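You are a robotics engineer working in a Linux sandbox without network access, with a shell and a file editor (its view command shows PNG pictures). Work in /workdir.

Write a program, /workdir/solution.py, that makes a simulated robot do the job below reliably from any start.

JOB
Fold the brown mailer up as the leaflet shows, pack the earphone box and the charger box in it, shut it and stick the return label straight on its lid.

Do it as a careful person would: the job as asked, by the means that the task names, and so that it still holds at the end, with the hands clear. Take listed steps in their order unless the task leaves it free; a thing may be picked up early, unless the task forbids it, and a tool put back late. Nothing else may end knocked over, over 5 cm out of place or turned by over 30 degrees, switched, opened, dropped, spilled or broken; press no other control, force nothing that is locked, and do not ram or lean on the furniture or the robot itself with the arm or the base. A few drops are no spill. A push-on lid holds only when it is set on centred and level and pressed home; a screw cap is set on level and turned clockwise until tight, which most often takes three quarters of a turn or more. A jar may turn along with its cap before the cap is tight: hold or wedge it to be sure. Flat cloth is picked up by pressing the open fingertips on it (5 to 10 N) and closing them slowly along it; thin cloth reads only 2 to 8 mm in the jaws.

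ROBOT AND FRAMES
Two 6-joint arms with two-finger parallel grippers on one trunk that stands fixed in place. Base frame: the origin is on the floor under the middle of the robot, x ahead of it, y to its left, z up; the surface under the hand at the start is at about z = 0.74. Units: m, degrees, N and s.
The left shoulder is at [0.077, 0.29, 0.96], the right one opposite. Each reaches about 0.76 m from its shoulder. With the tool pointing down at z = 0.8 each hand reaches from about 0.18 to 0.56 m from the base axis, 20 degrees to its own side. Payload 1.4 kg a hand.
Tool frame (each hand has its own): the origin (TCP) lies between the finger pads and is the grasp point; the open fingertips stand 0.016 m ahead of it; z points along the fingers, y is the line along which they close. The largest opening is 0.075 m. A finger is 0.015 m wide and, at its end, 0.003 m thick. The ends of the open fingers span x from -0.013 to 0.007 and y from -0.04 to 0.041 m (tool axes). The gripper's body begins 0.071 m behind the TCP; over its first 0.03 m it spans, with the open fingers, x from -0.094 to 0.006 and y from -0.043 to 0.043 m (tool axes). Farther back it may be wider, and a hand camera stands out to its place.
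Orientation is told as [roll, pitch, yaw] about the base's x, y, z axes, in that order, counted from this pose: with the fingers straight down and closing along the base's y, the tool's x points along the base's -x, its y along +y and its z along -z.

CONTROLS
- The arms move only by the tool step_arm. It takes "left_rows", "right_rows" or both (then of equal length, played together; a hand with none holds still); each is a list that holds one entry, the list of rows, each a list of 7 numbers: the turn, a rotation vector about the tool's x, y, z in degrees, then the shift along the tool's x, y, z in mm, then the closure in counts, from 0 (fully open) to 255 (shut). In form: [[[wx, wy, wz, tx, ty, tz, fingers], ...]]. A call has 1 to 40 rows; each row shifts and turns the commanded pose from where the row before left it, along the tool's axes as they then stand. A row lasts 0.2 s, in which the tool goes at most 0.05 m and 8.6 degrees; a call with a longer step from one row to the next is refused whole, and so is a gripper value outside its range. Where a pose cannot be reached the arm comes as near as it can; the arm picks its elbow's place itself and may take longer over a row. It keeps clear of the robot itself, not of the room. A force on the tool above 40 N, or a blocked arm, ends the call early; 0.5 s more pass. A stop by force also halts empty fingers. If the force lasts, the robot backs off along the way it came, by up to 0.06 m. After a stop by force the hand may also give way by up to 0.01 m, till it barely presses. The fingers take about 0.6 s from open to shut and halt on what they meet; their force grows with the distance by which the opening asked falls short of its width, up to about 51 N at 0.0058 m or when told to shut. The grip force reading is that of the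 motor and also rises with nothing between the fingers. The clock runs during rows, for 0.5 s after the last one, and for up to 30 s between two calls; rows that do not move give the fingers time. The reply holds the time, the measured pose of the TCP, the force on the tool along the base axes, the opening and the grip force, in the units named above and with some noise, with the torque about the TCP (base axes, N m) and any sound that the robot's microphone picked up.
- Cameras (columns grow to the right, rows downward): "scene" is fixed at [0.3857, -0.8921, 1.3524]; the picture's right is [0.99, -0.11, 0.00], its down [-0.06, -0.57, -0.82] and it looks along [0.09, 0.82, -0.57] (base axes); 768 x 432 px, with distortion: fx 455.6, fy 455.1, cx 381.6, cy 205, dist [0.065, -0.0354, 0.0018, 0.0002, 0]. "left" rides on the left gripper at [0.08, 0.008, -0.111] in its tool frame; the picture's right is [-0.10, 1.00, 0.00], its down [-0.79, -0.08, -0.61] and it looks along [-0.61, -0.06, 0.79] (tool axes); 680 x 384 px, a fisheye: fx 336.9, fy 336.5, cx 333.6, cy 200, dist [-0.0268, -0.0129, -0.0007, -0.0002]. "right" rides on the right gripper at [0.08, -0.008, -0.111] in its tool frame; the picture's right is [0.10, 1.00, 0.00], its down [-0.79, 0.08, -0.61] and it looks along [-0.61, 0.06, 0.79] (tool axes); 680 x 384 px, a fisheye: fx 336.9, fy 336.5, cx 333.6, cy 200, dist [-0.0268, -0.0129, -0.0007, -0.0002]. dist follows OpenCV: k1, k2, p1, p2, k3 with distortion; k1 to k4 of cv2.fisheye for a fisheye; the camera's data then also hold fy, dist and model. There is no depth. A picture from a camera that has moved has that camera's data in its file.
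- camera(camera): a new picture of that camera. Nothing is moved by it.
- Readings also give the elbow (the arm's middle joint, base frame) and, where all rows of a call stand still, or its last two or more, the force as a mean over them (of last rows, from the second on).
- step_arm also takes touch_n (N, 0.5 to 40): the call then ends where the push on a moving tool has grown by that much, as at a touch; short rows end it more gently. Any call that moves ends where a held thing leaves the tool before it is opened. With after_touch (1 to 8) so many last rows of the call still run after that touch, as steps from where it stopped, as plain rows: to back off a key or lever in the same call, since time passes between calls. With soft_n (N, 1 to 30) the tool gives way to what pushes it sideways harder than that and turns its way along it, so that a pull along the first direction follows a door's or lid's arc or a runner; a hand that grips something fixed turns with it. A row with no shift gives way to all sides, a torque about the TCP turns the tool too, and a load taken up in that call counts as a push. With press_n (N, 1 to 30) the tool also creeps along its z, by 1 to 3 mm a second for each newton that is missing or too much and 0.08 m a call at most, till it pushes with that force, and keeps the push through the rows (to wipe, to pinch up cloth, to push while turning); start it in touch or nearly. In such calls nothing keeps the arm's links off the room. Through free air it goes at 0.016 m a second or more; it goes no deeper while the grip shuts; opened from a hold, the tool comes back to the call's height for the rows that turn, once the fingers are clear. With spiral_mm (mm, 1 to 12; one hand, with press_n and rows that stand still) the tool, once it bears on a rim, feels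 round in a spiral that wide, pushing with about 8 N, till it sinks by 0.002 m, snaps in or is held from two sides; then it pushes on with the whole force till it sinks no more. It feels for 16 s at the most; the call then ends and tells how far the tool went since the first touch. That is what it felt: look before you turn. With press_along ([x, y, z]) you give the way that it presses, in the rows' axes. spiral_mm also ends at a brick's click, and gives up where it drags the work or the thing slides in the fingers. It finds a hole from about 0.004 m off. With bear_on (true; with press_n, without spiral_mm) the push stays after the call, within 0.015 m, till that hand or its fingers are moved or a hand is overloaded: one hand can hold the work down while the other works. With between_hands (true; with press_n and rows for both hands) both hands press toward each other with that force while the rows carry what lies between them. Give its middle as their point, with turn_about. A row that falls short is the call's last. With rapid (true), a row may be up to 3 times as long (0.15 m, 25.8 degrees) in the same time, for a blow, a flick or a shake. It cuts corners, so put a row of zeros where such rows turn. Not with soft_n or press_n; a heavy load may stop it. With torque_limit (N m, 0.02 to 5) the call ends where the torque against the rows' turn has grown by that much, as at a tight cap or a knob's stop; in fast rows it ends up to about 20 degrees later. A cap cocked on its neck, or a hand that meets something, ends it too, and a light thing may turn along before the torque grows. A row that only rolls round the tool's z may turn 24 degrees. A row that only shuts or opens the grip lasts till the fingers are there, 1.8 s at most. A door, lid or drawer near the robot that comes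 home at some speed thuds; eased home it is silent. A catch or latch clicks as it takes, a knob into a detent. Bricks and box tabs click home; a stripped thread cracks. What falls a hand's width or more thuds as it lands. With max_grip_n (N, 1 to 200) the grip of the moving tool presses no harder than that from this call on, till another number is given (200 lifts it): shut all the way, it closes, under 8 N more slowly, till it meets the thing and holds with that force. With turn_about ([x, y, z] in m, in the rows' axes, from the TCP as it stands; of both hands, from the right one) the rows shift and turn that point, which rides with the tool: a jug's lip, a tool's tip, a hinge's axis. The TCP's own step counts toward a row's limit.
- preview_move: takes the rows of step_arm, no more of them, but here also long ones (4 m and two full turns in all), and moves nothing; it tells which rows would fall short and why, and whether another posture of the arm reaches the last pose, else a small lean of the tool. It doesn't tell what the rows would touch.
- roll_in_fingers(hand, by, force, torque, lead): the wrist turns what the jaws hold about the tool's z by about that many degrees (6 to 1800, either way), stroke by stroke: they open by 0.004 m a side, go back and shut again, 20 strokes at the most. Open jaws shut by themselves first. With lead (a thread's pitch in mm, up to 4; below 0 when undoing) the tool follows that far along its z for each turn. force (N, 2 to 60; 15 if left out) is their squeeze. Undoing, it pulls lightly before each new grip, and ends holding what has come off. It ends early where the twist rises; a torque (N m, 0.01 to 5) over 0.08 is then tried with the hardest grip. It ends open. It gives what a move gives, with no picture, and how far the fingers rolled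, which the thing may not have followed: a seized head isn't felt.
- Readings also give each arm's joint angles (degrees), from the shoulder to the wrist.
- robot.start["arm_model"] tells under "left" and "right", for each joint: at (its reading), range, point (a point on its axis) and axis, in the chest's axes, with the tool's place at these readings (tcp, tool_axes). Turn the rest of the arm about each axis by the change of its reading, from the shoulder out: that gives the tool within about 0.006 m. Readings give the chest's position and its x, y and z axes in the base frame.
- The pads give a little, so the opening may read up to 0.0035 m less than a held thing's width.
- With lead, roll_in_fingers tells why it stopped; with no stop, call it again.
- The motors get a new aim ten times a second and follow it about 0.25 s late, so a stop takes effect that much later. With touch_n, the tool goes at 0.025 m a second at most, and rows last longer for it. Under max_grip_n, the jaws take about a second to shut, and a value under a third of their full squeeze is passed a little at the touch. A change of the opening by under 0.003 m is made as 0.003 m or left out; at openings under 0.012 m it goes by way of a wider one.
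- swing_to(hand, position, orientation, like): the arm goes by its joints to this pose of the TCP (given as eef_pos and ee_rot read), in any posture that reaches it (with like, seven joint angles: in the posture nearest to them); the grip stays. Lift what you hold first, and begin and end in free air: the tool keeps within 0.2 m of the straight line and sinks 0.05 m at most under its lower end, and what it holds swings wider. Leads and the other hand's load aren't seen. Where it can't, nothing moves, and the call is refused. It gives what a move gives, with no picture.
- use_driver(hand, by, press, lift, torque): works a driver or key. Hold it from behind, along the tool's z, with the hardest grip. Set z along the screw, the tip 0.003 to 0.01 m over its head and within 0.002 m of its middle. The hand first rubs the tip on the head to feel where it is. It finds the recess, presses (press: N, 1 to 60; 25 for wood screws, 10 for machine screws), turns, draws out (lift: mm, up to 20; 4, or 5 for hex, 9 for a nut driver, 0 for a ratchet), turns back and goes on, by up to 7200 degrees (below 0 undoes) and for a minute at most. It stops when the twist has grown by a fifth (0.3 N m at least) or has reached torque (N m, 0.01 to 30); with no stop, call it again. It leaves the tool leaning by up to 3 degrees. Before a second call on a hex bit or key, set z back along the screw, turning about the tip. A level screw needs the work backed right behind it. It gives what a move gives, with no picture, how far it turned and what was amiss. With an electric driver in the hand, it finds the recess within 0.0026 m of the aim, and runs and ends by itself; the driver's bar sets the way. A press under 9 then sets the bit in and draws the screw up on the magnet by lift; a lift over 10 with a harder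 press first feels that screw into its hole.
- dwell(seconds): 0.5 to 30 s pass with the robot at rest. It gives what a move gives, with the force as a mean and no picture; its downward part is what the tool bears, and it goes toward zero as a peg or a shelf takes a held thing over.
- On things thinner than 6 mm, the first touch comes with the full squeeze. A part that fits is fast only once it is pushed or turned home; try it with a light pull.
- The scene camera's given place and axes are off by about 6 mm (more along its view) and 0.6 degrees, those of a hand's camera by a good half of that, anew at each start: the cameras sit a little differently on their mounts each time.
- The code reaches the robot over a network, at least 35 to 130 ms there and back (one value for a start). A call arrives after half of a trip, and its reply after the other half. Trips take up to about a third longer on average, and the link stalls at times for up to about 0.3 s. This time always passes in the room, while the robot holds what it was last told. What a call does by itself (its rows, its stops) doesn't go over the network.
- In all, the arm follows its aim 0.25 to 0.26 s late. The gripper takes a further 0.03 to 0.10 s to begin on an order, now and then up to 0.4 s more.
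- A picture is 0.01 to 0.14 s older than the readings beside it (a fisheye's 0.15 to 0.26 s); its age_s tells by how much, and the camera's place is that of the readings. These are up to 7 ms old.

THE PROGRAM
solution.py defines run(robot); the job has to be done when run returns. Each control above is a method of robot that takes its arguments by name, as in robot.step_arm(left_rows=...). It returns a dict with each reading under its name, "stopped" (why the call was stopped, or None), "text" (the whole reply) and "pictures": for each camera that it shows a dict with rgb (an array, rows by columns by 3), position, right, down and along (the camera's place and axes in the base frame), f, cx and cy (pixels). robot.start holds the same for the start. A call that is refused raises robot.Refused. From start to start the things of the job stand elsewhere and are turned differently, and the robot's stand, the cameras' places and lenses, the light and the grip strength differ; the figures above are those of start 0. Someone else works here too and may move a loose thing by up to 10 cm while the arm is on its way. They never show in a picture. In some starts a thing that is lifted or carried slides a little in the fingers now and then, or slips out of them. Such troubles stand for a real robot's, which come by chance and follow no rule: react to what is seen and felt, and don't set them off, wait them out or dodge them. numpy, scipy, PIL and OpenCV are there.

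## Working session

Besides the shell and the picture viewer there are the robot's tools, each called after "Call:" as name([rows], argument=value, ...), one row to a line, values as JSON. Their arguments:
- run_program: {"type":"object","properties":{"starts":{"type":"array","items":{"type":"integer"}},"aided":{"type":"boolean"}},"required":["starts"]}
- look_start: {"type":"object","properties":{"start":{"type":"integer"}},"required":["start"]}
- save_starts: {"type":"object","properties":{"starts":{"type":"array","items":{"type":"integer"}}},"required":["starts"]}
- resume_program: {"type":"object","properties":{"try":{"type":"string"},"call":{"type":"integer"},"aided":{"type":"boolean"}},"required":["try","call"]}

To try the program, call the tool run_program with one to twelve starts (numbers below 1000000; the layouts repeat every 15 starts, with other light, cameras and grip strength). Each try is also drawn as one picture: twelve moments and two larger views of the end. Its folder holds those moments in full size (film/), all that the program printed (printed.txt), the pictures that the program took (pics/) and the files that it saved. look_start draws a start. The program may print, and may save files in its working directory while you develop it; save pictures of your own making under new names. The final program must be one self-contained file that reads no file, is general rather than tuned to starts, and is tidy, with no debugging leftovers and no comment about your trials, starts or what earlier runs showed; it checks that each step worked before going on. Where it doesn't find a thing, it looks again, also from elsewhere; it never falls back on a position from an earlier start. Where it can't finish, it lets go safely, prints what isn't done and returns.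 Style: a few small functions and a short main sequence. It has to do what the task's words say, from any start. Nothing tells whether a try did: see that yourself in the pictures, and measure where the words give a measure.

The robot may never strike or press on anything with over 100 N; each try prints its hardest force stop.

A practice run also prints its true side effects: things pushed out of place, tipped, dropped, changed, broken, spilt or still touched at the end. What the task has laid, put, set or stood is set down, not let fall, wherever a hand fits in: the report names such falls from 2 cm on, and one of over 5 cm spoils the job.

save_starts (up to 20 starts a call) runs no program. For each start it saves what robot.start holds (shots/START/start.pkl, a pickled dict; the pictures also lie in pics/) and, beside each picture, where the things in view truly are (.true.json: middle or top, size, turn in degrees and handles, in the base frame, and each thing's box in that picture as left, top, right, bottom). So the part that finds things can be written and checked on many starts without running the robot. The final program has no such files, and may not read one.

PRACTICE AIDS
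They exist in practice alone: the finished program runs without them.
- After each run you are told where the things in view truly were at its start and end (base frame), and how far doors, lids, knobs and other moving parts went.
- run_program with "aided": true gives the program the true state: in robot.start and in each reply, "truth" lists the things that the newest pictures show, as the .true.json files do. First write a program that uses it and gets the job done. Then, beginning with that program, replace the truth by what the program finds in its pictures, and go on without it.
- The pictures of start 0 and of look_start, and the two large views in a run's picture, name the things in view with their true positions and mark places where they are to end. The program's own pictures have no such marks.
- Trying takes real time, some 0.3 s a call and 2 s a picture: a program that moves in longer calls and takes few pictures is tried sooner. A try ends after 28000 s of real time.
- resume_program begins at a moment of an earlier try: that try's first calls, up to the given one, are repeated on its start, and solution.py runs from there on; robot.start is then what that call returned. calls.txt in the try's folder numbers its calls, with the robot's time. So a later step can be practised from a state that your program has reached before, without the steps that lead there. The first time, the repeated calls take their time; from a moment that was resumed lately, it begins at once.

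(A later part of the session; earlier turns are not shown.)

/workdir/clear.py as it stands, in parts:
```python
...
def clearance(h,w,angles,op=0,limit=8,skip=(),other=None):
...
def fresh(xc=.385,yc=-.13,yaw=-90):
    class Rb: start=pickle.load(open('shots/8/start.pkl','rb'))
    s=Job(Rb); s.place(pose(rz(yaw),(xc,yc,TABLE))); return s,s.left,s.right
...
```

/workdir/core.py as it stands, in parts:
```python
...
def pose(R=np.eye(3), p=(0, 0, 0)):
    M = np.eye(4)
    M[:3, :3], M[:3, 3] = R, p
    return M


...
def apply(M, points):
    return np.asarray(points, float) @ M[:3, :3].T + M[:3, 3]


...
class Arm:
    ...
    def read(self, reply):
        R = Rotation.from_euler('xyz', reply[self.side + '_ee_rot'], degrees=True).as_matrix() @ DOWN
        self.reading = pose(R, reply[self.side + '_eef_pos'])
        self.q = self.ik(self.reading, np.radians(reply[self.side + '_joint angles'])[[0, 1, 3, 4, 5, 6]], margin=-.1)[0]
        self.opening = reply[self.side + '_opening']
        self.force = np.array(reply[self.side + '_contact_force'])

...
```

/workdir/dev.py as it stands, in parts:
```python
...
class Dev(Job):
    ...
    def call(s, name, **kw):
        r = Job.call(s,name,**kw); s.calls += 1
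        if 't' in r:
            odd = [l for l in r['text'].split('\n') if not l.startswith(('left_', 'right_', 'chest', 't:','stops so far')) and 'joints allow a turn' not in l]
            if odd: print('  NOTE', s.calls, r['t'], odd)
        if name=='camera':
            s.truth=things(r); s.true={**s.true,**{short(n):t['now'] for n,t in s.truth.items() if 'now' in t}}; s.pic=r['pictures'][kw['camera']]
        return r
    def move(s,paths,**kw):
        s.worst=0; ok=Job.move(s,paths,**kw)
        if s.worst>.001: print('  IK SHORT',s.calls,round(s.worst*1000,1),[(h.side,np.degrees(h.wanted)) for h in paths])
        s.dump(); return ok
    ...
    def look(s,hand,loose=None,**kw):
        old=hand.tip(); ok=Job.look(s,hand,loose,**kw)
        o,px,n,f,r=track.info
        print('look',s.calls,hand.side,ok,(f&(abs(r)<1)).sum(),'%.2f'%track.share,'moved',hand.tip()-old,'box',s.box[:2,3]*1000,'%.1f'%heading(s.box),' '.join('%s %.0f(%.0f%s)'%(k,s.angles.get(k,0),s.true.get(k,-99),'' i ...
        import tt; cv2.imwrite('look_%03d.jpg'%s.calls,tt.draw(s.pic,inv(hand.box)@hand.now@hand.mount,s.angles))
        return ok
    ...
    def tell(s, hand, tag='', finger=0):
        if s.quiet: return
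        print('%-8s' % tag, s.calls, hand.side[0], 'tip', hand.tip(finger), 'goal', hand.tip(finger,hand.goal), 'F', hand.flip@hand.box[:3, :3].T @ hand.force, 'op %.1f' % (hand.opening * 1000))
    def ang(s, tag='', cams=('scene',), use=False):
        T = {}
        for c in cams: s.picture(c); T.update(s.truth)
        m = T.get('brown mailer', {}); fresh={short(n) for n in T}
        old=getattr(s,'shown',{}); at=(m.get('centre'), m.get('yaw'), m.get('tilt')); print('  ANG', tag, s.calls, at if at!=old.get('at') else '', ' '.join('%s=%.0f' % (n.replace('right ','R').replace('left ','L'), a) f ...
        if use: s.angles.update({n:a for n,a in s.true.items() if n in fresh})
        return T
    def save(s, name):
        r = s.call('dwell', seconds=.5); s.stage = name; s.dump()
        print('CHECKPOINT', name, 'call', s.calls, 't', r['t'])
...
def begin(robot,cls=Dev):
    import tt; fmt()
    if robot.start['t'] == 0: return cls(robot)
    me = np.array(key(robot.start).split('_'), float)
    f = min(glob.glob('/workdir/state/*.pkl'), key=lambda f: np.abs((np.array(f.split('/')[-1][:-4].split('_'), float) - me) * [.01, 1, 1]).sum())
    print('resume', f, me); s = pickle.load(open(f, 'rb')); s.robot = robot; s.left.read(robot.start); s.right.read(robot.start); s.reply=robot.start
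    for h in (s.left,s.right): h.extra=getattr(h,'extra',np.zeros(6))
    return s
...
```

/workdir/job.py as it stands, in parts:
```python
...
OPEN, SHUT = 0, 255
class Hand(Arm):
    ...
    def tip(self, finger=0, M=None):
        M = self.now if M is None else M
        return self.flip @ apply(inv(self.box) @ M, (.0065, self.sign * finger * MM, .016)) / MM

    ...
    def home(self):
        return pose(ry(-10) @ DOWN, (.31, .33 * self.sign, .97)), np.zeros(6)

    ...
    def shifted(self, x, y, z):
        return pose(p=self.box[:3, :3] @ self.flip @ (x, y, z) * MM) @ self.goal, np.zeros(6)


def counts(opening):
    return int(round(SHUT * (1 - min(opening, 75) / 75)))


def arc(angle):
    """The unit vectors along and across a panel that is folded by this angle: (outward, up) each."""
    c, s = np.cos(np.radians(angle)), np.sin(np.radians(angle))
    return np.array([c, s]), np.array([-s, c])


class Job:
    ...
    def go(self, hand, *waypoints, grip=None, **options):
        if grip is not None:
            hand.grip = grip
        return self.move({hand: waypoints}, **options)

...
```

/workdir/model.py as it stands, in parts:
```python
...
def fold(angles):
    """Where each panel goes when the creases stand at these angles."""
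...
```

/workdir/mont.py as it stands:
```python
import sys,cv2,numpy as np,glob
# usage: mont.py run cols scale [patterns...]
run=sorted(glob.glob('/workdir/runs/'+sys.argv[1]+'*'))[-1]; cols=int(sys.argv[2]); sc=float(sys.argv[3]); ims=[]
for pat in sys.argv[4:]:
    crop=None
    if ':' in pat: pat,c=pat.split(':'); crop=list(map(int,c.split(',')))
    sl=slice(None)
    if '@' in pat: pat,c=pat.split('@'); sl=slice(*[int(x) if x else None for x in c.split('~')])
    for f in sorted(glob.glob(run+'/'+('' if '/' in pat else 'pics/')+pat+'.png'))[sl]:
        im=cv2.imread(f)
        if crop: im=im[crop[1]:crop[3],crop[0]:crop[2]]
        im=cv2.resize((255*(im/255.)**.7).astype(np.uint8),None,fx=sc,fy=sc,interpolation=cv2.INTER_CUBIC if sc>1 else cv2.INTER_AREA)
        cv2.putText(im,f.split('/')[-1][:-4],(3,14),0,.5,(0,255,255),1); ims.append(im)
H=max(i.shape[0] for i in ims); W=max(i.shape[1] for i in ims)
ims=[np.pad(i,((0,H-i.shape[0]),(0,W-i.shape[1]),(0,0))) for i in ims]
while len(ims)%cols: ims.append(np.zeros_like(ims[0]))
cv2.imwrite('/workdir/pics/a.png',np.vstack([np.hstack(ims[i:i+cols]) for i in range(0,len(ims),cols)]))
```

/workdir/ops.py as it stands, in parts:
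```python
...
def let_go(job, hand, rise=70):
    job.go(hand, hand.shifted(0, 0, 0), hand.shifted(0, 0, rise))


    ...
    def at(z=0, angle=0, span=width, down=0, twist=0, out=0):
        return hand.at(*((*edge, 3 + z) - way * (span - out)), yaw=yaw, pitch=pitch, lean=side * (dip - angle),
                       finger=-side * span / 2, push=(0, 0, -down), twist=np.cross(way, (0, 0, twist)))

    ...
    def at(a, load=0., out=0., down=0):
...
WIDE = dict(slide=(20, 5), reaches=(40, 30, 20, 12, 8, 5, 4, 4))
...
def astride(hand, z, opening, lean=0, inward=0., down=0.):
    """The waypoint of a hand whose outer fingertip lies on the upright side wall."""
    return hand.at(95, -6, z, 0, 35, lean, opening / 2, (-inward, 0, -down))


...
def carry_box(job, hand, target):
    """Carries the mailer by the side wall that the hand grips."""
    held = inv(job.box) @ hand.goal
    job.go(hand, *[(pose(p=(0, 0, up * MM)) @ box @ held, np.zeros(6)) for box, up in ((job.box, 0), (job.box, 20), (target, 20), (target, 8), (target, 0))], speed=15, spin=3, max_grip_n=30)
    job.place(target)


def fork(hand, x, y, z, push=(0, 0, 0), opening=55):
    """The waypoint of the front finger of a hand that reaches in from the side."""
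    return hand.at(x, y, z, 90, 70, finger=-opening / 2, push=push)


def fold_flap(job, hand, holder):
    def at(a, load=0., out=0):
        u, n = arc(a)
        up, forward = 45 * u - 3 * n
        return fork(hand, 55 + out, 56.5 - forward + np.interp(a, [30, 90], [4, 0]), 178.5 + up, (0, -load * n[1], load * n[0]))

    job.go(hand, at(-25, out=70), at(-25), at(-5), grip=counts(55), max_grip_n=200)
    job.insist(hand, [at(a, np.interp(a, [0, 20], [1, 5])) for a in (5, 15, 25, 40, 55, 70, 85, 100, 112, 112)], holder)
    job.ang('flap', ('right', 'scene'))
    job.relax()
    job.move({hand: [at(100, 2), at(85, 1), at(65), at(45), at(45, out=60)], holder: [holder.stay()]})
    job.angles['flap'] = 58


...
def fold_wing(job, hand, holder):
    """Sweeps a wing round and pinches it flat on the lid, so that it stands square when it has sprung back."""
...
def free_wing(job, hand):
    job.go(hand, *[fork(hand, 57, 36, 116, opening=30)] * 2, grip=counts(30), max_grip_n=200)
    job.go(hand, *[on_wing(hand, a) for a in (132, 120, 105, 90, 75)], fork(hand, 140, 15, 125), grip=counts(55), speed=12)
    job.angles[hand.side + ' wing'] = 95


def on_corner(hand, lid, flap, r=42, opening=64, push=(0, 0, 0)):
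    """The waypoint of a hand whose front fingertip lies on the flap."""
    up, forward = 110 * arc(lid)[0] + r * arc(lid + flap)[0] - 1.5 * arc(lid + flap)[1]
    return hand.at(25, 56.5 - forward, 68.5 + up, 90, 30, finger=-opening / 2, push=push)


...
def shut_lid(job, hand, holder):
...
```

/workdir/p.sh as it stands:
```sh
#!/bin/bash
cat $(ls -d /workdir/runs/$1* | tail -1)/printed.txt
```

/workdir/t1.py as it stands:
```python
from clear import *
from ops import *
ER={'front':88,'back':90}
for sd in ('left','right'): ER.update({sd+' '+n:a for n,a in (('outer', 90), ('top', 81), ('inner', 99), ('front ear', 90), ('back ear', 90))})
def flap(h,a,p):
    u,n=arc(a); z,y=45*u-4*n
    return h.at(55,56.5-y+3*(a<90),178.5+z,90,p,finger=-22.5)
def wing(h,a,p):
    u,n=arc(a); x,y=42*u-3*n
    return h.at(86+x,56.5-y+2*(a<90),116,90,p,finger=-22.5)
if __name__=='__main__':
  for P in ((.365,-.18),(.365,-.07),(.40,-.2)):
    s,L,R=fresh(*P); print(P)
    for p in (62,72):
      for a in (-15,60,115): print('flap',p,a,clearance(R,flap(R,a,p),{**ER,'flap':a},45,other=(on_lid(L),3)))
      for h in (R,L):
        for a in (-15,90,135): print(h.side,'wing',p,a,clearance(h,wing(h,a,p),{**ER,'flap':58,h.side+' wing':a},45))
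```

View /workdir/pics/a.png

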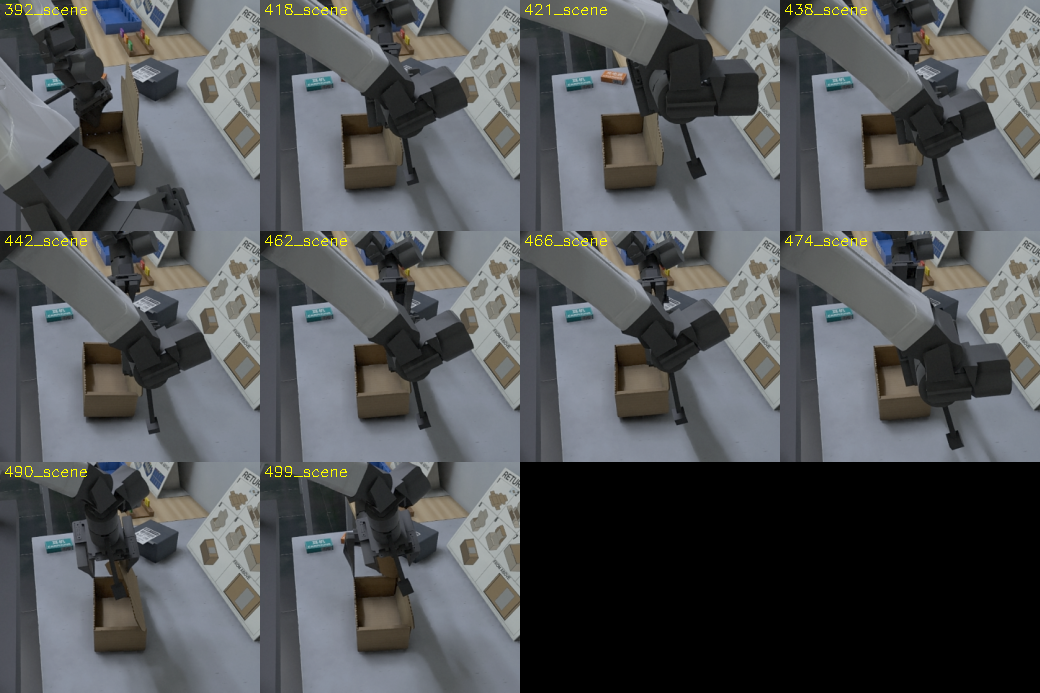

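```bash
cd /workdir
python3 - <<'E'
s=open('ops.py').read()
s=s.replace("up, forward = 45 * u - 3 * n","up, forward = 49 * u - 3 * n").replace("(0, -load * n[1], load * n[0]))\n\n    job.go(hand, at(-25, out=70)","(0, -load * n[1] - load * .15, load * n[0]))\n\n    job.go(hand, at(-25, out=70)")
s=s.replace("for a in (5, 15, 25, 40, 55, 70, 85, 100, 112, 112)]","for a in (5, 15, 25, 40, 55, 70, 85, 97, 106)]")
s=s.replace("job.move({hand: [at(100, 2), at(85, 1)","job.move({hand: [at(97, 2), at(85, 1)")
open('ops.py','w').write(s)
E
cat > solution.py <<'E'
import sys; sys.path.insert(0,'/workdir')
from dev import *
from ops import *
def run(robot):
    s=begin(robot); L,R=s.left,s.right; s.angles['back']=90; s.angles['front']=88
    s.go(R,astride(R,20,9)); s.go(R,astride(R,20,24),astride(R,110,24,10),R.at(230,-6,130,0,35,30),grip=counts(24),max_grip_n=200)
    s.look(R,{'lid':3},**WIDE)
    carry_box(s,L,pose(rz(-100),(.375,-.09,TABLE))); s.ang('carried')
    s.go(L,astride(L,32,24),astride(L,110,24,10),L.at(200,-6,130,0,35,30),grip=counts(24),max_grip_n=200)
    s.look(L,{'lid':3},**WIDE)
    s.go(L,L.at(200,20,160,60,45),fork(L,160,29,130),grip=counts(55)); s.look(L,{'lid':3})
    s.go(L,fork(L,140,29,116),fork(L,58,29,116)); s.go(L,*[fork(L,58,55,116,opening=3)]*4,grip=SHUT); s.tell(L,'holds')
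    s.go(R,R.at(220,0,180,50,45),fork(R,160,20,200)); s.look(R,{'lid':3},**WIDE)
    fold_flap(s,R,L); s.ang('',('right','scene'))
    s.go(R,fork(R,160,40,170)); s.look(R,{'lid':3,'flap':10},**WIDE)
    fold_wing(s,R,L)
    s.go(L,fork(L,58,36,116,opening=40),fork(L,150,36,125,opening=40),grip=counts(40)); s.go(L,fork(L,160,40,170)); s.look(L,{'lid':3},**WIDE)
    fold_wing(s,L,R)
    free_wing(s,R); free_wing(s,L); s.ang('wings',('left','right','scene'),use=True); s.save('wings')
    s.go(L,L.at(150,0,120,90,55),grip=OPEN); assert s.look(L,{'lid':3,'flap':10},**WIDE)
    s.go(L,*[L.at(93,-5,z,90,55,push=(0,0,-f)) for z,f in ((100,0),(85,0),(76,0),(70,1),(70,4),(70,16))],grip=OPEN,speed=20); s.tell(L,'holds')
    s.go(R,R.at(140,20,200,90,45)); s.look(R,{'lid':3,'flap':10},**WIDE)
    shut_lid(s,R,L); let_go(s,L); s.call('dwell',seconds=3); s.ang('end',('left','right','scene'))
E
```

```text
(no output)
```

Call:
resume_program(try="064_start8", call=336, aided=true)

```text
start 8: the program ran to its end; ended at 499 s after 129 calls; force stops 0; side effects: return box flap is still touched; picture: runs/067_start8/film.png
truly, at the start (base frame, m): brown mailer middle [0.346, -0.119, 0.741], turned -91.0 degrees; earphone box middle [0.285, 0.273, 0.749], turned 2.0 degrees; brown mailer inside top [0.35, -0.119, 0.743], turned -91.0 degrees; charger box middle [0.406, 0.283, 0.75], turned -30.0 degrees; return label middle [0.547, 0.166, 0.815], turned -59.0 degrees; brown mailer left inner wall middle [0.348, 0.081, 0.741], turned to 0.0 degrees (shut 90.0, open 0.0); brown mailer front wall middle [0.256, -0.118, 0.741], turned to 0.0 degrees (shut 90.0, open 0.0); brown mailer left wall top middle [0.348, 0.045, 0.741], turned to 0.0 degrees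 (shut 90.0, open 0.0); brown mailer left front ear middle [0.259, -0.003, 0.741], turned to -0.0 degrees (shut 90.0, open 0.0); brown mailer left outer wall middle [0.347, 0.008, 0.741], turned to -0.0 degrees (shut 90.0, open 0.0); brown mailer right front ear middle [0.257, -0.233, 0.741], turned to -0.0 degrees (shut 90.0, open 0.0); label feeder middle [0.582, 0.187, 0.777], turned -59.0 degrees; brown mailer right outer wall middle [0.345, -0.246, 0.741], turned to -0.0 degrees (shut 90.0, open 0.0); brown mailer back wall middle [0.436, -0.12, 0.741], turned to -0.0 degrees (shut 90.0, open 0.0); brown mailer left back ear middle [0.436, -0.005, 0.741], turned to 0.0 degrees (shut 90.0, open 0.0); brown mailer right wall top middle [0.345, -0.283, 0.741], turned to 0.0 degrees (shut 90.0, open 0.0)
truly, at the end (base frame, m): brown mailer middle [0.276, -0.084, 0.787], turned -115.0 degrees; earphone box middle [0.285, 0.273, 0.749], turned 2.0 degrees; brown mailer inside top [0.279, -0.085, 0.785], turned -115.0 degrees; charger box middle [0.406, 0.283, 0.75], turned -30.0 degrees; return label middle [0.547, 0.166, 0.815], turned -59.0 degrees; brown mailer tuck flap middle [0.391, -0.137, 0.901], turned to 56.7 degrees (shut 90.0, open 0.0); brown mailer left wall top middle [0.364, -0.025, 0.826], turned to 81.0 degrees (shut 90.0, open 0.0); brown mailer left outer wall middle [0.341, -0.011, 0.806], turned to 89.7 degrees (shut 90.0, open 0.0); brown mailer left inner wall middle [0.339, -0.017, 0.807], turned to 98.3 degrees (shut 90.0, open 0.0); brown mailer left lid wing middle [0.393, -0.052, 0.838], turned to 99.6 degrees (shut 90.0, open 0.0); brown mailer lid middle [0.38, -0.132, 0.827], turned to 26.9 degrees (shut 90.0, open 0.0); brown mailer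 left back ear middle [0.355, -0.021, 0.78], turned to 89.5 degrees (shut 90.0, open 0.0); brown mailer right lid wing middle [0.328, -0.192, 0.838], turned to 103.1 degrees (shut 90.0, open 0.0); brown mailer right wall top middle [0.288, -0.189, 0.826], turned to 80.8 degrees (shut 90.0, open 0.0); brown mailer front wall middle [0.272, -0.082, 0.852], turned to 90.8 degrees (shut 90.0, open 0.0); brown mailer right inner wall middle [0.266, -0.174, 0.807], turned to 98.5 degrees (shut 90.0, open 0.0)
truly, parts that move: brown mailer left inner wall turns from 90 (shut) to 0 (open) degrees: 0 at the start, 0 to 99.5 on the way, 98.3 at the end; brown mailer front wall turns from 90 (shut) to 0 (open) degrees: 0 at the start, 0 to 91.1 on the way, 90.8 at the end; brown mailer left wall top turns from 90 (shut) to 0 (open) degrees: 0 at the start, 0 to 81 on the way, 81 at the end; brown mailer left front ear turns from 90 (shut) to 0 (open) degrees: -0 at the start, -0 to 90 on the way, 89.5 at the end; brown mailer left outer wall turns from 90 (shut) to 0 (open) degrees: -0 at the start, -0 to 90.4 on the way, 89.7 at the end; brown mailer right front ear turns from 90 (shut) to 0 (open) degrees: -0 at the start, -0 to 89.5 on the way, 89.5 at the end; brown mailer right outer wall turns from 90 (shut) to 0 (open) degrees: -0 at the start, -0 to 89.7 on the way, 89.7 at the end; brown mailer back wall turns from 90 (shut) to 0 (open) degrees: -0 at the start, -0 to 91.1 on the way, 89.4 at the end
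4.4
  ANG flat 412 ([0.367, -0.103, 0.742], -103.0, 0) Lwing=172
  ANG wings 419 ([0.374, -0.114, 0.741], -101.0, 0) Lwing=100 Rwing=103
CHECKPOINT wings call 420 t 461.3
look 424 left True 160 0.74 moved [18.6 -8.  -1.7] box [ 381.  -113.7] -100.5 lid 2(1) flap 52(57)
holds    425 l tip [98.2 -9.  64.9] goal [93. -5. 70.] F [ 1.6 -0.7 16.4] op 75.1
look 428 right True 147 0.68 moved [2.8 5.3 3.1] box [ 378.  -110.2] -101.6 lid 0(1) flap 56(57)
  insist 430 [ 25.   12.8 156.4] err [ 1.6 -3.1 -1.8] F [ 0.4  1.9 -0.1] holder [-0.6 -0.2  0.1]
  insist 431 [ 25.   -2.3 154. ] err [ 3.6 -9.4 -0.3] F [0.3 0.9 0.2] holder [  0.1 -13.9  -3.4]
  insist 432 [ 25.  -19.6 147.7] err [  3.4 -13.   -5.6] F [-0.9  2.2  0.7] holder [ 32.  -34.9 -58.1]
  insist 433 [ 25.  -35.2 138. ] err [ 1.3 -1.5 -1.9] F [0.1 2.1 0.2] holder [ 21.1 -13.8 -37. ]
  insist 434 [ 24.9 -46.4 127.5] err [0.4 1.7 1.1] F [0.1 1.9 0.8] holder [ 10.  -12.3 -28.4]
  ANG lid 436 ([0.316, -0.104, 0.741], -117.0, 0) back=91 flap=58 lid=4
  insist 437 [ 25.  -36.2 127.6] err [ 4.7 -1.1 -3.4] F [ 3.2 -2.   2. ] holder [-4.9  8.2  6.7]
  insist 438 [ 25.  -33.5 120.8] err [3.1 8.1 0.5] F [ 3.4 -2.   3.3] holder [ 0.1  0.9 -2.8]
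  insist 439 [ 24.9 -28.8 113.4] err [ 1.4 16.8  3.7] F [ 2.6 -0.2  3.9] holder [ 3.  -2.9 -7.7]
  insist 440 [ 25.  -22.7 107. ] err [ 1.3 21.9  6.9] F [ 6.6 -2.   5.3] holder [ 5.  -4.4 -9.3]
  insist 441 [ 25.  -15.5 102.1] err [ 2.3 22.7  9.4] F [ 8.9 -3.2  7.8] holder [ 5.6 -6.  -9.9]
  insist 442 [25.  -8.8 99.2] err [-4.2 23.3 11.8] F [ 6.9 -0.4  9. ] holder [  7.2  -7.3 -11.7]
  insist 443 [25.  -8.8 99.2] err [-4.3 22.9 11.2] F [ 8.1  0.4 13.4] holder [  7.1  -7.1 -12. ]
  ANG flap 445 ([0.321, -0.096, 0.757], -111.0, 16) flap=93
  insist 446 [ 24.9 -12.1  89.2] err [-6.  19.6 12.4] F [ 6.5  1.2 19.6] holder [-2.9 -0.4  1.9]
  insist 447 [ 24.9 -15.8  78.9] err [-10.8  14.8   8.7] F [ 6.1  3.5 19.9] holder [-7.4 -3.6 -0. ]
  insist 448 [ 24.9 -18.5  71.8] err [-8.7 14.9 13.3] F [ 6.   3.7 23.4] holder [-6.8 -4.7 -2.2]
  ANG in 450 ([0.322, -0.097, 0.78], -108.0, 43) back=83 flap=82 lid=58
  ANG down 453 ([0.302, -0.101, 0.775], -105.0, 37) back=86 flap=84 lid=50
  ANG free 456 ([0.298, -0.1, 0.769], -105.0, 30) back=89 flap=62 lid=28
home     457 r tip [25.2 19.5 77.8] goal [25. -5. 70.] F [ 1.2  3.4 15.2] op 74.8
  ANG home 459 ([0.311, -0.102, 0.784], -105.0, 51) back=85 flap=103 front=91 lid=49
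  ANG end 465 ([0.276, -0.084, 0.787], -115.0, 55) back=89 flap=57 lid=27
```

```bash
cd /workdir; ./p.sh | cut -c1-170 | head -68; python3 mont.py 067 4 .75 '*scene@0~16:200,60,620,432'
```

```text
resume /workdir/state/382.7_0.3507_-0.2775.pkl [382.7   0.4  -0.3]
DESYNC   339 r tip [227.2  21.9 166. ] goal [230.3  -5.7 130. ] F [-1.4  0.1 -0.1] op 24.5
synced   340 r tip [228.1  -6.7 130.8] goal [230.3  -5.7 130. ] F [-1.5 -0.9  0. ] op 24.5
look 341 right True 101 0.59 moved [  8.7 -31.7 -34.3] box [ 371.5 -176.5] -93.0 lid -2(0)
  ANG carried 343 ([0.366, -0.093, 0.745], -101.0, 1) Rinner=99
look 346 left True 94 0.56 moved [ 3.  -2.1  2.4] box [376.7 -88.9] -99.5 lid -1(0)
look 349 left True 396 0.79 moved [ 0.9 -1.   0.5] box [376.7 -88.8] -100.1 lid -1(0)
holds    351 l tip [ 59.6  56.1 113. ] goal [ 58.   56.5 116. ] F [ 1.6 -1.   0.6] op 2.0
look 354 right True 118 0.50 moved [15.6 -4.1  2. ] box [375.4 -76.3] -97.5 lid 0(1)
  insist 356 [ 55.   86.7 227.7] err [-0.8 -4.7 -0.4] F [2.3 1.8 2. ] holder [-0.8 -0.6  0.2]
  insist 357 [ 55.   78.2 226.7] err [-0.1 -6.5 -1.3] F [3.1 4.3 1.4] holder [-0.4 -0.4 -0.1]
  insist 358 [ 55.   70.  224.3] err [-0.3 -4.4 -0.3] F [1.7 5.7 3.6] holder [-1.5 -1.1 -0.1]
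  insist 359 [ 55.   58.2 218.1] err [-0.6  3.   4.4] F [0.3 3.8 4.8] holder [-0.5 -0.3 -0.2]
  insist 360 [ 55.   48.  209.2] err [-0.6  2.2  1.7] F [1.6 3.7 5.3] holder [-1.  -0.4  0. ]
  insist 361 [ 55.   40.4 198.2] err [-0.7  0.9 -3.9] F [-1.3  4.   4.1] holder [-0.8 -0.4 -0.1]
  insist 362 [ 55.   35.9 185.9] err [ 1.4  0.  -5.6] F [ 1.  -0.6  5. ] holder [-0.9 -0.8 -0.1]
  insist 363 [ 55.   35.1 175.6] err [ 2.4  2.  -3.6] F [-0.4 -0.3  3.3] holder [-0.8 -0.5  0.1]
  insist 364 [ 55.   36.2 167.9] err [ 1.8  3.1 -3.8] F [2.2 2.  3.2] holder [-0.8 -0.4 -0. ]
  ANG flap 366 ([0.362, -0.102, 0.743], -101.0, 1) flap=114
  ANG  369  flap=57 front=89 lid=2
look 372 right True 142 0.54 moved [-27.5  10.2  -4.2] box [369.4 -98.2] -100.5 lid -1(2) flap 57(57)
  insist 374 [128.1  87.4 116.1] err [-1.6 -5.  -2.2] F [-0.8  1.8 -0.5] holder [-0.3 -0.6 -0.1]
  insist 375 [127.4  80.1 116.1] err [-1.2 -6.1 -0.6] F [ 1.8  4.2 -0.7] holder [-0.1 -3.4 -0. ]
  insist 376 [123.9  69.6 116.1] err [-0.6 -1.1  0.4] F [ 0.4  2.6 -0.1] holder [-0.6 -3.9 -0. ]
  insist 377 [117.8  59.4 116.1] err [1.4 1.4 0.9] F [ 2.6  4.1 -1.4] holder [-1.1 -4.  -0. ]
  insist 378 [109.6  51.  116.1] err [-1.5  1.1  1.5] F [ 2.6  3.4 -1.3] holder [-0.5 -2.3  0.1]
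  insist 379 [ 99.8  45.  116. ] err [-1.8  4.   3.9] F [2.2 1.3 0. ] holder [-0.3 -1.7 -0.3]
  insist 380 [ 89.   41.7 116. ] err [-1.9  2.6  3.4] F [ 3.   1.9 -1. ] holder [-0.4  0.1 -0.2]
  insist 381 [ 78.   42.4 115.9] err [-0.1  4.6  1.9] F [ 3.2  1.4 -1.6] holder [ 0.1  0.9 -0.5]
  insist 382 [ 67.6  45.9 115.9] err [0.2 5.9 2.3] F [1.9 1.1 1. ] holder [ 0.4  1.5 -0.3]
  insist 383 [ 60.1  50.6 115.9] err [1.  5.2 0.3] F [ 1.  -3.   0.7] holder [ 0.3  1.9 -0.2]
  insist 384 [ 60.1  50.8 116. ] err [ 0.4  5.  -0.7] F [ 0.8 -1.2  0.6] holder [-0.3  1.7  0.3]
  ANG wing 386 ([0.363, -0.102, 0.744], -101.0, 2) Rwing=129
flat     388 r tip [ 60.3  54.9 112. ] goal [ 57.  56. 116.] F [ 2.  -1.8  0.2] op 5.1
  ANG flat 390 ([0.361, -0.101, 0.742], -102.0, 0) Rwing=172
look 394 left True 195 0.64 moved [-4.8 -8.3  1.3] box [377.2 -94.9] -100.7 lid 0(1)
  insist 396 [128.1  87.4 116.1] err [0.1 0.1 2.5] F [-0.3  4.6  1.4] holder [-0.1 -0.   0.1]
  insist 397 [127.3  80.1 116.1] err [-1.8 -1.3  2.2] F [2.5 5.1 1.5] holder [-0.3 -0.2  0.2]
  insist 398 [123.9  69.6 116.2] err [-0.5 -1.5  1.3] F [-0.2  2.5  1.8] holder [-0.2 -1.2  0.1]
  insist 399 [117.8  59.4 116.1] err [-4.4 -7.5 -3.2] F [ 2.2  4.3 -1.6] holder [-0.1 -1.1  0. ]
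  insist 400 [109.6  51.1 116.1] err [-0.8 -3.4 -2.4] F [ 2.6  3.3 -0.6] holder [ 0.4 -0.4 -0. ]
  insist 401 [ 99.8  45.1 116. ] err [0.2 5.4 2.1] F [ 1.6  3.6 -0.6] holder [-0.1 -0.2 -0.4]
  insist 402 [ 89.   41.9 116. ] err [0.1 5.6 1.6] F [ 2.6  4.1 -0.4] holder [-0.4  2.6  0.3]
  insist 403 [ 78.1  42.5 115.9] err [0.  4.6 2.6] F [ 2.1  2.  -0.3] holder [-0.3  2.7  0. ]
  insist 404 [ 67.6  46.  115.9] err [2.8 6.  1.8] F [ 2.3 -3.1  0. ] holder [-0.4  2.6 -0. ]
  insist 405 [ 60.2  50.7 115.9] err [2.5 4.7 0.7] F [ 1.3 -3.4  0.4] holder [ 0.1  2.1 -0.2]
  insist 406 [ 60.1  50.8 116. ] err [0.9 5.7 0.5] F [ 0.9 -0.3  0.3] holder [ 1.2  2.6 -0.3]
  ANG wing 408 ([0.367, -0.101, 0.742], -104.0, 0) Lwing=126
flat     410 l tip [ 60.7  54.5 116.6] goal [ 57.  56. 116.] F [ 2.8 -2.2  0.5] op 4.4
  ANG flat 412 ([0.367, -0.103, 0.742], -103.0, 0) Lwing=172
  ANG wings 419 ([0.374, -0.114, 0.741], -101.0, 0) Lwing=100 Rwing=103
CHECKPOINT wings call 420 t 461.3
look 424 left True 160 0.74 moved [18.6 -8.  -1.7] box [ 381.  -113.7] -100.5 lid 2(1) flap 52(57)
holds    425 l tip [98.2 -9.  64.9] goal [93. -5. 70.] F [ 1.6 -0.7 16.4] op 75.1
look 428 right True 147 0.68 moved [2.8 5.3 3.1] box [ 378.  -110.2] -101.6 lid 0(1) flap 56(57)
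  insist 430 [ 25.   12.8 156.4] err [ 1.6 -3.1 -1.8] F [ 0.4  1.9 -0.1] holder [-0.6 -0.2  0.1]
  insist 431 [ 25.   -2.3 154. ] err [ 3.6 -9.4 -0.3] F [0.3 0.9 0.2] holder [  0.1 -13.9  -3.4]
  insist 432 [ 25.  -19.6 147.7] err [  3.4 -13.   -5.6] F [-0.9  2.2  0.7] holder [ 32.  -34.9 -58.1]
  insist 433 [ 25.  -35.2 138. ] err [ 1.3 -1.5 -1.9] F [0.1 2.1 0.2] holder [ 21.1 -13.8 -37. ]
  insist 434 [ 24.9 -46.4 127.5] err [0.4 1.7 1.1] F [0.1 1.9 0.8] holder [ 10.  -12.3 -28.4]
  ANG lid 436 ([0.316, -0.104, 0.741], -117.0, 0) back=91 flap=58 lid=4
  insist 437 [ 25.  -36.2 127.6] err [ 4.7 -1.1 -3.4] F [ 3.2 -2.   2. ] holder [-4.9  8.2  6.7]
  insist 438 [ 25.  -33.5 120.8] err [3.1 8.1 0.5] F [ 3.4 -2.   3.3] holder [ 0.1  0.9 -2.8]
  insist 439 [ 24.9 -28.8 113.4] err [ 1.4 16.8  3.7] F [ 2.6 -0.2  3.9] holder [ 3.  -2.9 -7.7]
  insist 440 [ 25.  -22.7 107. ] err [ 1.3 21.9  6.9] F [ 6.6 -2.   5.3] holder [ 5.  -4.4 -9.3]
  insist 441 [ 25.  -15.5 102.1] err [ 2.3 22.7  9.4] F [ 8.9 -3.2  7.8] holder [ 5.6 -6.  -9.9]
  insist 442 [25.  -8.8 99.2] err [-4.2 23.3 11.8] F [ 6.9 -0.4  9. ] holder [  7.2  -7.3 -11.7]
  insist 443 [25.  -8.8 99.2] err [-4.3 22.9 11.2] F [ 8.1  0.4 13.4] holder [  7.1  -7.1 -12. ]
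```

View /workdir/pics/a.png

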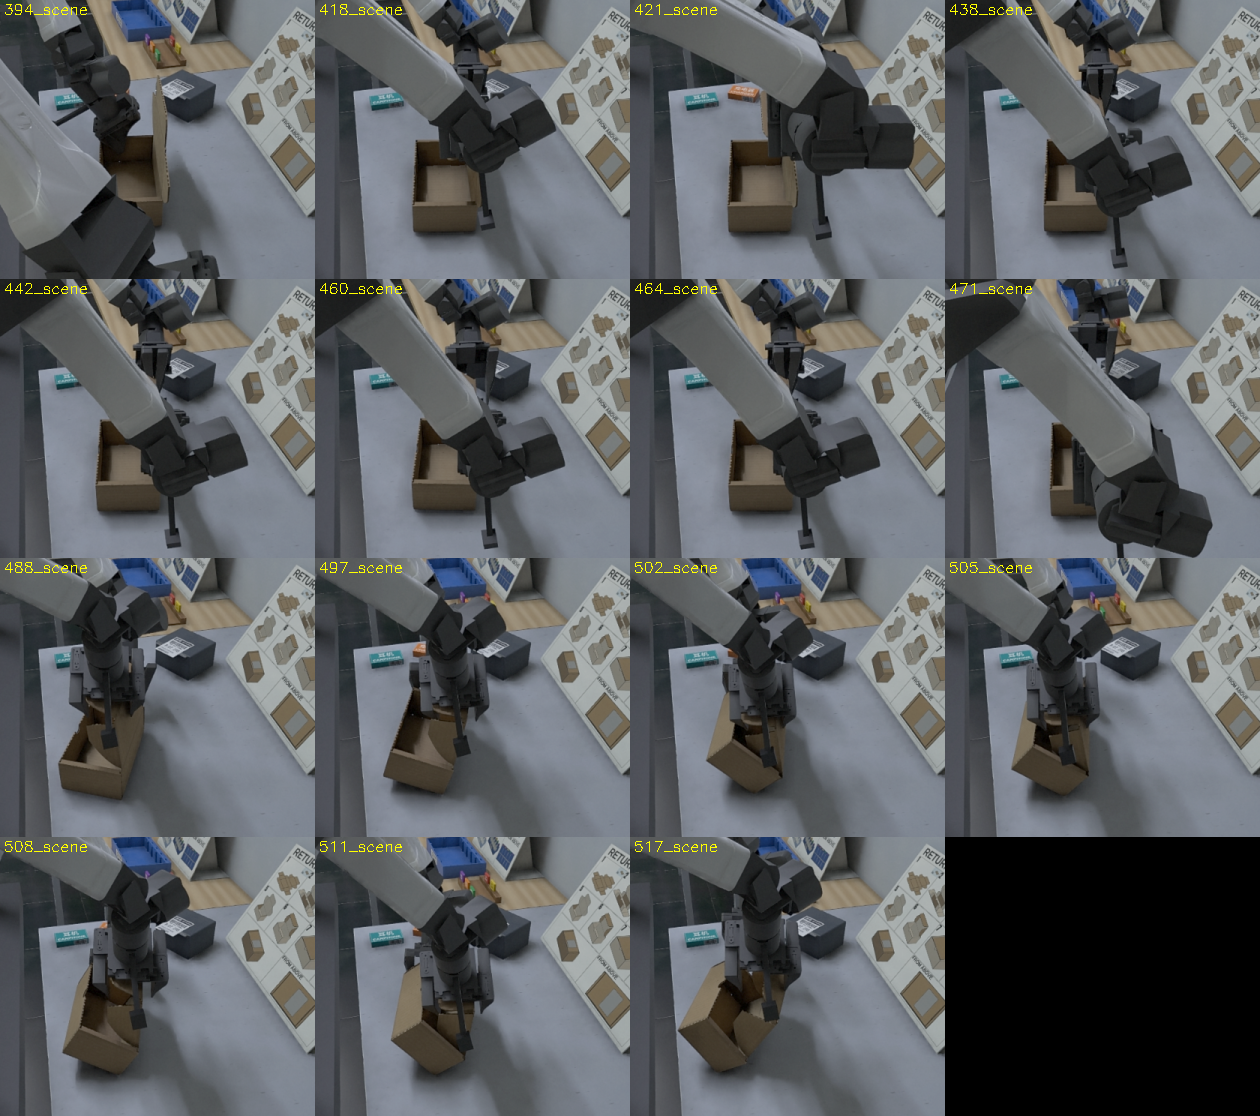

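```bash
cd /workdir
python3 - <<'E'
s=open('ops.py').read()
s=s[:s.index('def on_corner')]+'''def on_corner(hand, lid, flap, spare=0, down=0, up=0):
    """The waypoint and the opening of a hand with one fingertip on the flap and one on the lid, or spare mm short of it."""
    (u, n), (v, m) = arc(lid), arc(lid + flap)
    front = 110 * u + 36 * v - 1.5 * m
    height, span = front - 74 * u + 1.5 * n
    opening = np.hypot(height, span) + spare
    return hand.at(8, 56.5 - front[1], 68.5 + front[0] + up, 90, 20, finger=-opening / 2, push=(0, 0, -down),
                   roll=max(-3, np.degrees(np.arctan2(-height, span)))), opening


def shut_lid(job, hand):
    """Tips the lid over by its flap, pinches the flap in, leads it behind the front wall and presses the lid home."""
    job.go(hand, *[on_corner(hand, 0, 58, 8, up=up)[0] for up in (35, 10, 3)], grip=counts(68), max_grip_n=200)
    for path in (((0, 58, 0), (4, 63, 2), (9, 69, 3), (14, 75, 4)), ((22, 75, 3.5), (32, 75, 3)), ((41, 75, 2.5), (49, 75, 2.3))):
        job.go(hand, *[on_corner(hand, a, b, 8, f)[0] for a, b, f in path], speed=8)
        job.tell(hand, 'tip over', -34); job.ang('', ('left',))
    for lid, flap in ((49, 76), (49, 86), (49, 96), (49, 106), (49, 116), (55, 116), (61, 115), (67, 112)):
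        waypoint, opening = on_corner(hand, lid, flap, down=3.3)
        job.go(hand, waypoint, waypoint, grip=counts(opening))
        job.tell(hand, 'corner', -opening / 2); job.ang('', ('left',))
    job.go(hand, *[hand.at(8, -12, z, 90, 20, finger=opening / 2, push=(0, 0, -f), roll=30) for z, opening, f in ((96, 60, 4), (90, 60, 5))], grip=counts(60))
    job.tell(hand, 'open', 30); job.ang('', ('left',))
    job.go(hand, hand.shifted(0, 0, 0), hand.at(8, -5, 130, 90, 20), grip=OPEN)
    job.ang('free', ('left',))
    job.go(hand, *[hand.at(8, -5, z, 90, 20, push=(0, 0, -f)) for z, f in ((105, 1), (85, 3), (75, 5), (70, 8), (70, 12))], speed=12)
    job.tell(hand, 'home'); job.ang('home', ('left', 'scene'))
    let_go(job, hand)
'''
open('ops.py','w').write(s)
s=open('solution.py').read()
s=s[:s.index("    s.go(L,L.at(150,0,120,90,55)")]+'''    s.go(L,L.at(200,0,160,90,45),grip=OPEN); assert s.look(L,{'lid':3,'flap':10},**WIDE)
    s.go(R,R.at(150,20,200,90,50),R.at(100,20,230,90,40)); s.look(R,{'lid':3,'flap':10},**WIDE)
    s.go(R,R.at(30,50,240,90,20)); s.look(R,{'lid':3,'flap':5})
    shut_lid(s,R); s.call('dwell',seconds=3); s.ang('end',('left','right','scene'))
'''
open('solution.py','w').write(s)
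E
cat > t2.py <<'E'
from t1 import *
s,L,R=fresh(.375,-.11,-100)
W={**ER,'flap':58,'left wing':100,'right wing':100}
for a,b,sp in ((0,58,8),(14,75,8),(32,75,8),(49,75,8),(49,76,0),(49,96,0),(49,116,0),(55,116,0),(61,115,0),(67,112,0)):
    w,o=on_corner(R,a,b,sp); print(a,b,'%.0f'%o,R.tip(o/2,w[0]),clearance(R,w,{**W,'lid':a,'flap':b},o), (apply(fold({**W,'lid':a,'flap':b})['flap'],(0,.2945,0))/MM))
E
python3 t2.py
```

```text
0 58 72 [  8.   99.1 195.1] q[ 22  29  72  70  72 -56] flap -1@z201[t0,16] [  0.    5.6 212.1]
14 75 67 [  8.   60.8 173.9] q[ 25  22  88  61  72 -53] flap 0@z177[t6,16] [  0.  -31.1 177.8]
32 75 67 [  8.   30.2 149.2] q[ 28  18 100  52  72 -50] flap -0@z153[t6,16] [  0.  -60.6 145.4]
49 75 67 [  8.    9.7 118.3] q[ 30  16 109  44  73 -48] lid 5@z118[t6,16]; flap 0@z122[t6,16] [  0.  -77.9 107.8]
49 76 59 [  8.    1.6 118.2] q[ 30  16 110  43  73 -48] lid 0@z118[t6,16]; flap -0@z121[t6,16] [  0.  -77.3 106.9]
49 96 50 [  8.    1.6 118.2] q[ 33  10 119  32  80 -46] lid 0@z118[t6,16]; flap -0@z112[t6,16] [  0.  -62.7  91.6]
49 116 41 [  8.    1.6 118.2] q[ 37   6 127  21  88 -46] lid 0@z118[t6,16]; flap -0@z106[t6,16] [  0.  -43.8  82.1]
55 116 41 [  8.   -3.3 112.2] q[ 40   4 134  12  94 -45] lid 0@z112[t6,16]; flap 0@z96[t6,16] [  0.  -44.6  71.6]
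61 115 41 [  8.   -7.5 105.7] q[ 44   4 140   4  99 -44] lid 0@z106[t6,16]; flap -0@z86[t6,16] [  0.  -45.5  61.1]
67 112 43 [  8.  -11.   98.8] q[ 46   4 144  -4 104 -44] lid 0@z99[t6,16]; flap -0@z76[t6,16] [  0.  -47.3  50.5]
```

Call:
resume_program(try="064_start8", call=336, aided=true)

```text
start 8: the program ran to its end; ended at 499 s after 128 calls; force stops 0; side effects: none; picture: runs/068_start8/film.png
truly, at the start (base frame, m): brown mailer middle [0.346, -0.119, 0.741], turned -91.0 degrees; earphone box middle [0.285, 0.273, 0.749], turned 2.0 degrees; brown mailer inside top [0.35, -0.119, 0.743], turned -91.0 degrees; charger box middle [0.406, 0.283, 0.75], turned -30.0 degrees; return label middle [0.547, 0.166, 0.815], turned -59.0 degrees; brown mailer left inner wall middle [0.348, 0.081, 0.741], turned to 0.0 degrees (shut 90.0, open 0.0); brown mailer front wall middle [0.256, -0.118, 0.741], turned to 0.0 degrees (shut 90.0, open 0.0); brown mailer left wall top middle [0.348, 0.045, 0.741], turned to 0.0 degrees (shut 90.0, open 0.0); brown mailer left front ear middle [0.259, -0.003, 0.741], turned to -0.0 degrees (shut 90.0, open 0.0); brown mailer left outer wall middle [0.347, 0.008, 0.741], turned to -0.0 degrees (shut 90.0, open 0.0); brown mailer right front ear middle [0.257, -0.233, 0.741], turned to -0.0 degrees (shut 90.0, open 0.0); label feeder middle [0.582, 0.187, 0.777], turned -59.0 degrees; brown mailer right outer wall middle [0.345, -0.246, 0.741], turned to -0.0 degrees (shut 90.0, open 0.0); brown mailer back wall middle [0.436, -0.12, 0.741], turned to -0.0 degrees (shut 90.0, open 0.0); brown mailer left back ear middle [0.436, -0.005, 0.741], turned to 0.0 degrees (shut 90.0, open 0.0);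 brown mailer right wall top middle [0.345, -0.283, 0.741], turned to 0.0 degrees (shut 90.0, open 0.0)
truly, at the end (base frame, m): brown mailer middle [0.409, -0.124, 0.741], turned -105.0 degrees; earphone box middle [0.285, 0.273, 0.749], turned 2.0 degrees; charger box middle [0.406, 0.283, 0.75], turned -30.0 degrees; return label middle [0.547, 0.166, 0.815], turned -59.0 degrees; brown mailer tuck flap middle [0.351, -0.108, 0.873], turned to 44.9 degrees (shut 90.0, open 0.0); brown mailer lid middle [0.421, -0.127, 0.843], turned to 50.5 degrees (shut 90.0, open 0.0); brown mailer left lid wing middle [0.427, -0.048, 0.823], turned to 99.8 degrees (shut 90.0, open 0.0); brown mailer right lid wing middle [0.386, -0.197, 0.824], turned to 103.0 degrees (shut 90.0, open 0.0); brown mailer front wall middle [0.355, -0.109, 0.775], turned to 90.7 degrees (shut 90.0, open 0.0); brown mailer left wall top middle [0.433, -0.037, 0.809], turned to 80.9 degrees (shut 90.0, open 0.0); brown mailer right wall top middle [0.385, -0.211, 0.809], turned to 80.5 degrees (shut 90.0, open 0.0); brown mailer right inner wall middle [0.386, -0.207, 0.777], turned to 98.8 degrees (shut 90.0, open 0.0); brown mailer back wall middle [0.463, -0.139, 0.775], turned to 91.1 degrees (shut 90.0, open 0.0); brown mailer left outer wall middle [0.434, -0.034, 0.775], turned to 89.7 degrees (shut 90.0, open 0.0); brown mailer right outer wall middle [0.384, -0.214, 0.775], turned to 89.7 degrees (shut 90.0, open 0.0); label feeder middle [0.582, 0.187, 0.777], turned -59.0 degrees
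truly, parts that move: brown mailer left inner wall turns from 90 (shut) to 0 (open) degrees: 0 at the start, 0 to 99.5 on the way, 98.4 at the end; brown mailer front wall turns from 90 (shut) to 0 (open) degrees: 0 at the start, 0 to 90.7 on the way, 90.7 at the end; brown mailer left wall top turns from 90 (shut) to 0 (open) degrees: 0 at the start, 0 to 80.9 on the way, 80.9 at the end; brown mailer left front ear turns from 90 (shut) to 0 (open) degrees: -0 at the start, -0 to 89.6 on the way, 89.5 at the end; brown mailer left outer wall turns from 90 (shut) to 0 (open) degrees: -0 at the start, -0 to 90 on the way, 89.7 at the end; brown mailer right front ear turns from 90 (shut) to 0 (open) degrees: -0 at the start, -0 to 89.5 on the way, 89.5 at the end; brown mailer right outer wall turns from 90 (shut) to 0 (open) degrees: -0 at the start, -0 to 89.7 on the way, 89.7 at the end; brown mailer back wall turns from 90 (shut) to 0 (open) degrees: -0 at the start, -0 to 91.1 on the way, 91.1 at the end
5.0, 0) Lwing=127
flat     410 l tip [ 59.9  54.3 115.2] goal [ 57.  56. 116.] F [ 2.1 -4.4  0.5] op 4.8
  ANG flat 412 ([0.37, -0.103, 0.742], -104.0, 0) Lwing=172
  ANG wings 419 ([0.377, -0.114, 0.741], -103.0, 0) Lwing=100 Rwing=103
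CHECKPOINT wings call 420 t 461.4
look 423 left True 208 0.76 moved [17.5 -7.7 -1.8] box [ 383.3 -113.7] -101.9 lid 2(1) flap 53(55)
look 426 right True 117 0.57 moved [10.7  3.2  5.4] box [ 383.9 -102. ] -102.6 lid 1(1) flap 51(55)
look 429 right True 186 0.81 moved [ 0.6  0.6 -2.7] box [ 383.7 -101.9] -102.2 lid 0(1) flap 53(55)
tip over 431 r tip [  8.7  -3.8 173.3] goal [  8.   -6.6 177.4] F [-1.6  2.9  3.5] op 68.0
  ANG  432  back=91 flap=82 lid=13
tip over 433 r tip [  8.2 -34.  151.1] goal [  8.  -37.2 152.8] F [-0.9  1.8  3.2] op 68.0
  ANG  434  lid=28
tip over 435 r tip [  8.5 -55.4 124.5] goal [  8.  -57.7 121.8] F [-0.1  1.6  2.8] op 68.3
  ANG  436 ([0.378, -0.115, 0.741], -103.0, 0) lid=42
corner   437 r tip [  8.  -53.  120.4] goal [  8.  -56.9 121.2] F [-0.7  1.   3.2] op 58.5
  ANG  438 ([0.377, -0.114, 0.741], -103.0, 0) lid=47
corner   439 r tip [  8.5 -53.4 114. ] goal [  8.  -53.  116.3] F [-0.8  1.9  2.2] op 53.7
  ANG  440 ([0.376, -0.114, 0.741], -103.0, 0) flap=84 lid=51
corner   441 r tip [  8.9 -54.6 109.1] goal [  8.  -48.4 112. ] F [-1.1  0.9  2.1] op 49.6
  ANG  442  lid=55
corner   443 r tip [ 10.8 -51.4 104.9] goal [  8.  -43.1 108.7] F [-1.6  0.1  1.2] op 44.9
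  ANG  444 ([0.381, -0.116, 0.741], -102.0, 0) flap=80 lid=58
corner   445 r tip [ 12.6 -45.3 101.6] goal [  8.  -37.3 106.3] F [-1.1  0.5  1.6] op 40.5
  ANG  446 ([0.389, -0.119, 0.741], -102.0, 0) flap=71 lid=63
corner   447 r tip [ 13.  -49.1  89.8] goal [  8.  -40.7  96.3] F [-1.3  0.7  1. ] op 40.5
  ANG  448 ([0.39, -0.119, 0.741], -102.0, 0) lid=68
corner   449 r tip [ 12.9 -51.5  80.5] goal [  8.  -43.7  86. ] F [-0.8  1.7  2. ] op 40.5
  ANG  450  lid=72
corner   451 r tip [ 13.  -53.5  69.4] goal [  8.  -46.9  75.5] F [-0.   0.6  2.4] op 43.5
  ANG  452 ([0.391, -0.119, 0.741], -102.0, 0) flap=67 lid=77
open     453 r tip [ 14.4 -20.6  78.3] goal [  7.9 -11.9  90.1] F [0.2 0.5 2.4] op 60.5
  ANG  454 ([0.385, -0.121, 0.741], -102.0, 0) flap=55 lid=85
  ANG free 456 ([0.406, -0.123, 0.741], -105.0, 0) flap=57 lid=48
home     457 r tip [ 9.4 -9.9 72.9] goal [ 8. -5. 70.] F [ 0.3 -3.1 17.3] op 74.1
  ANG home 459 ([0.41, -0.124, 0.741], -105.0, 0) flap=39 lid=87
  ANG end 464 ([0.409, -0.124, 0.741], -105.0, 0) flap=45 lid=50
```

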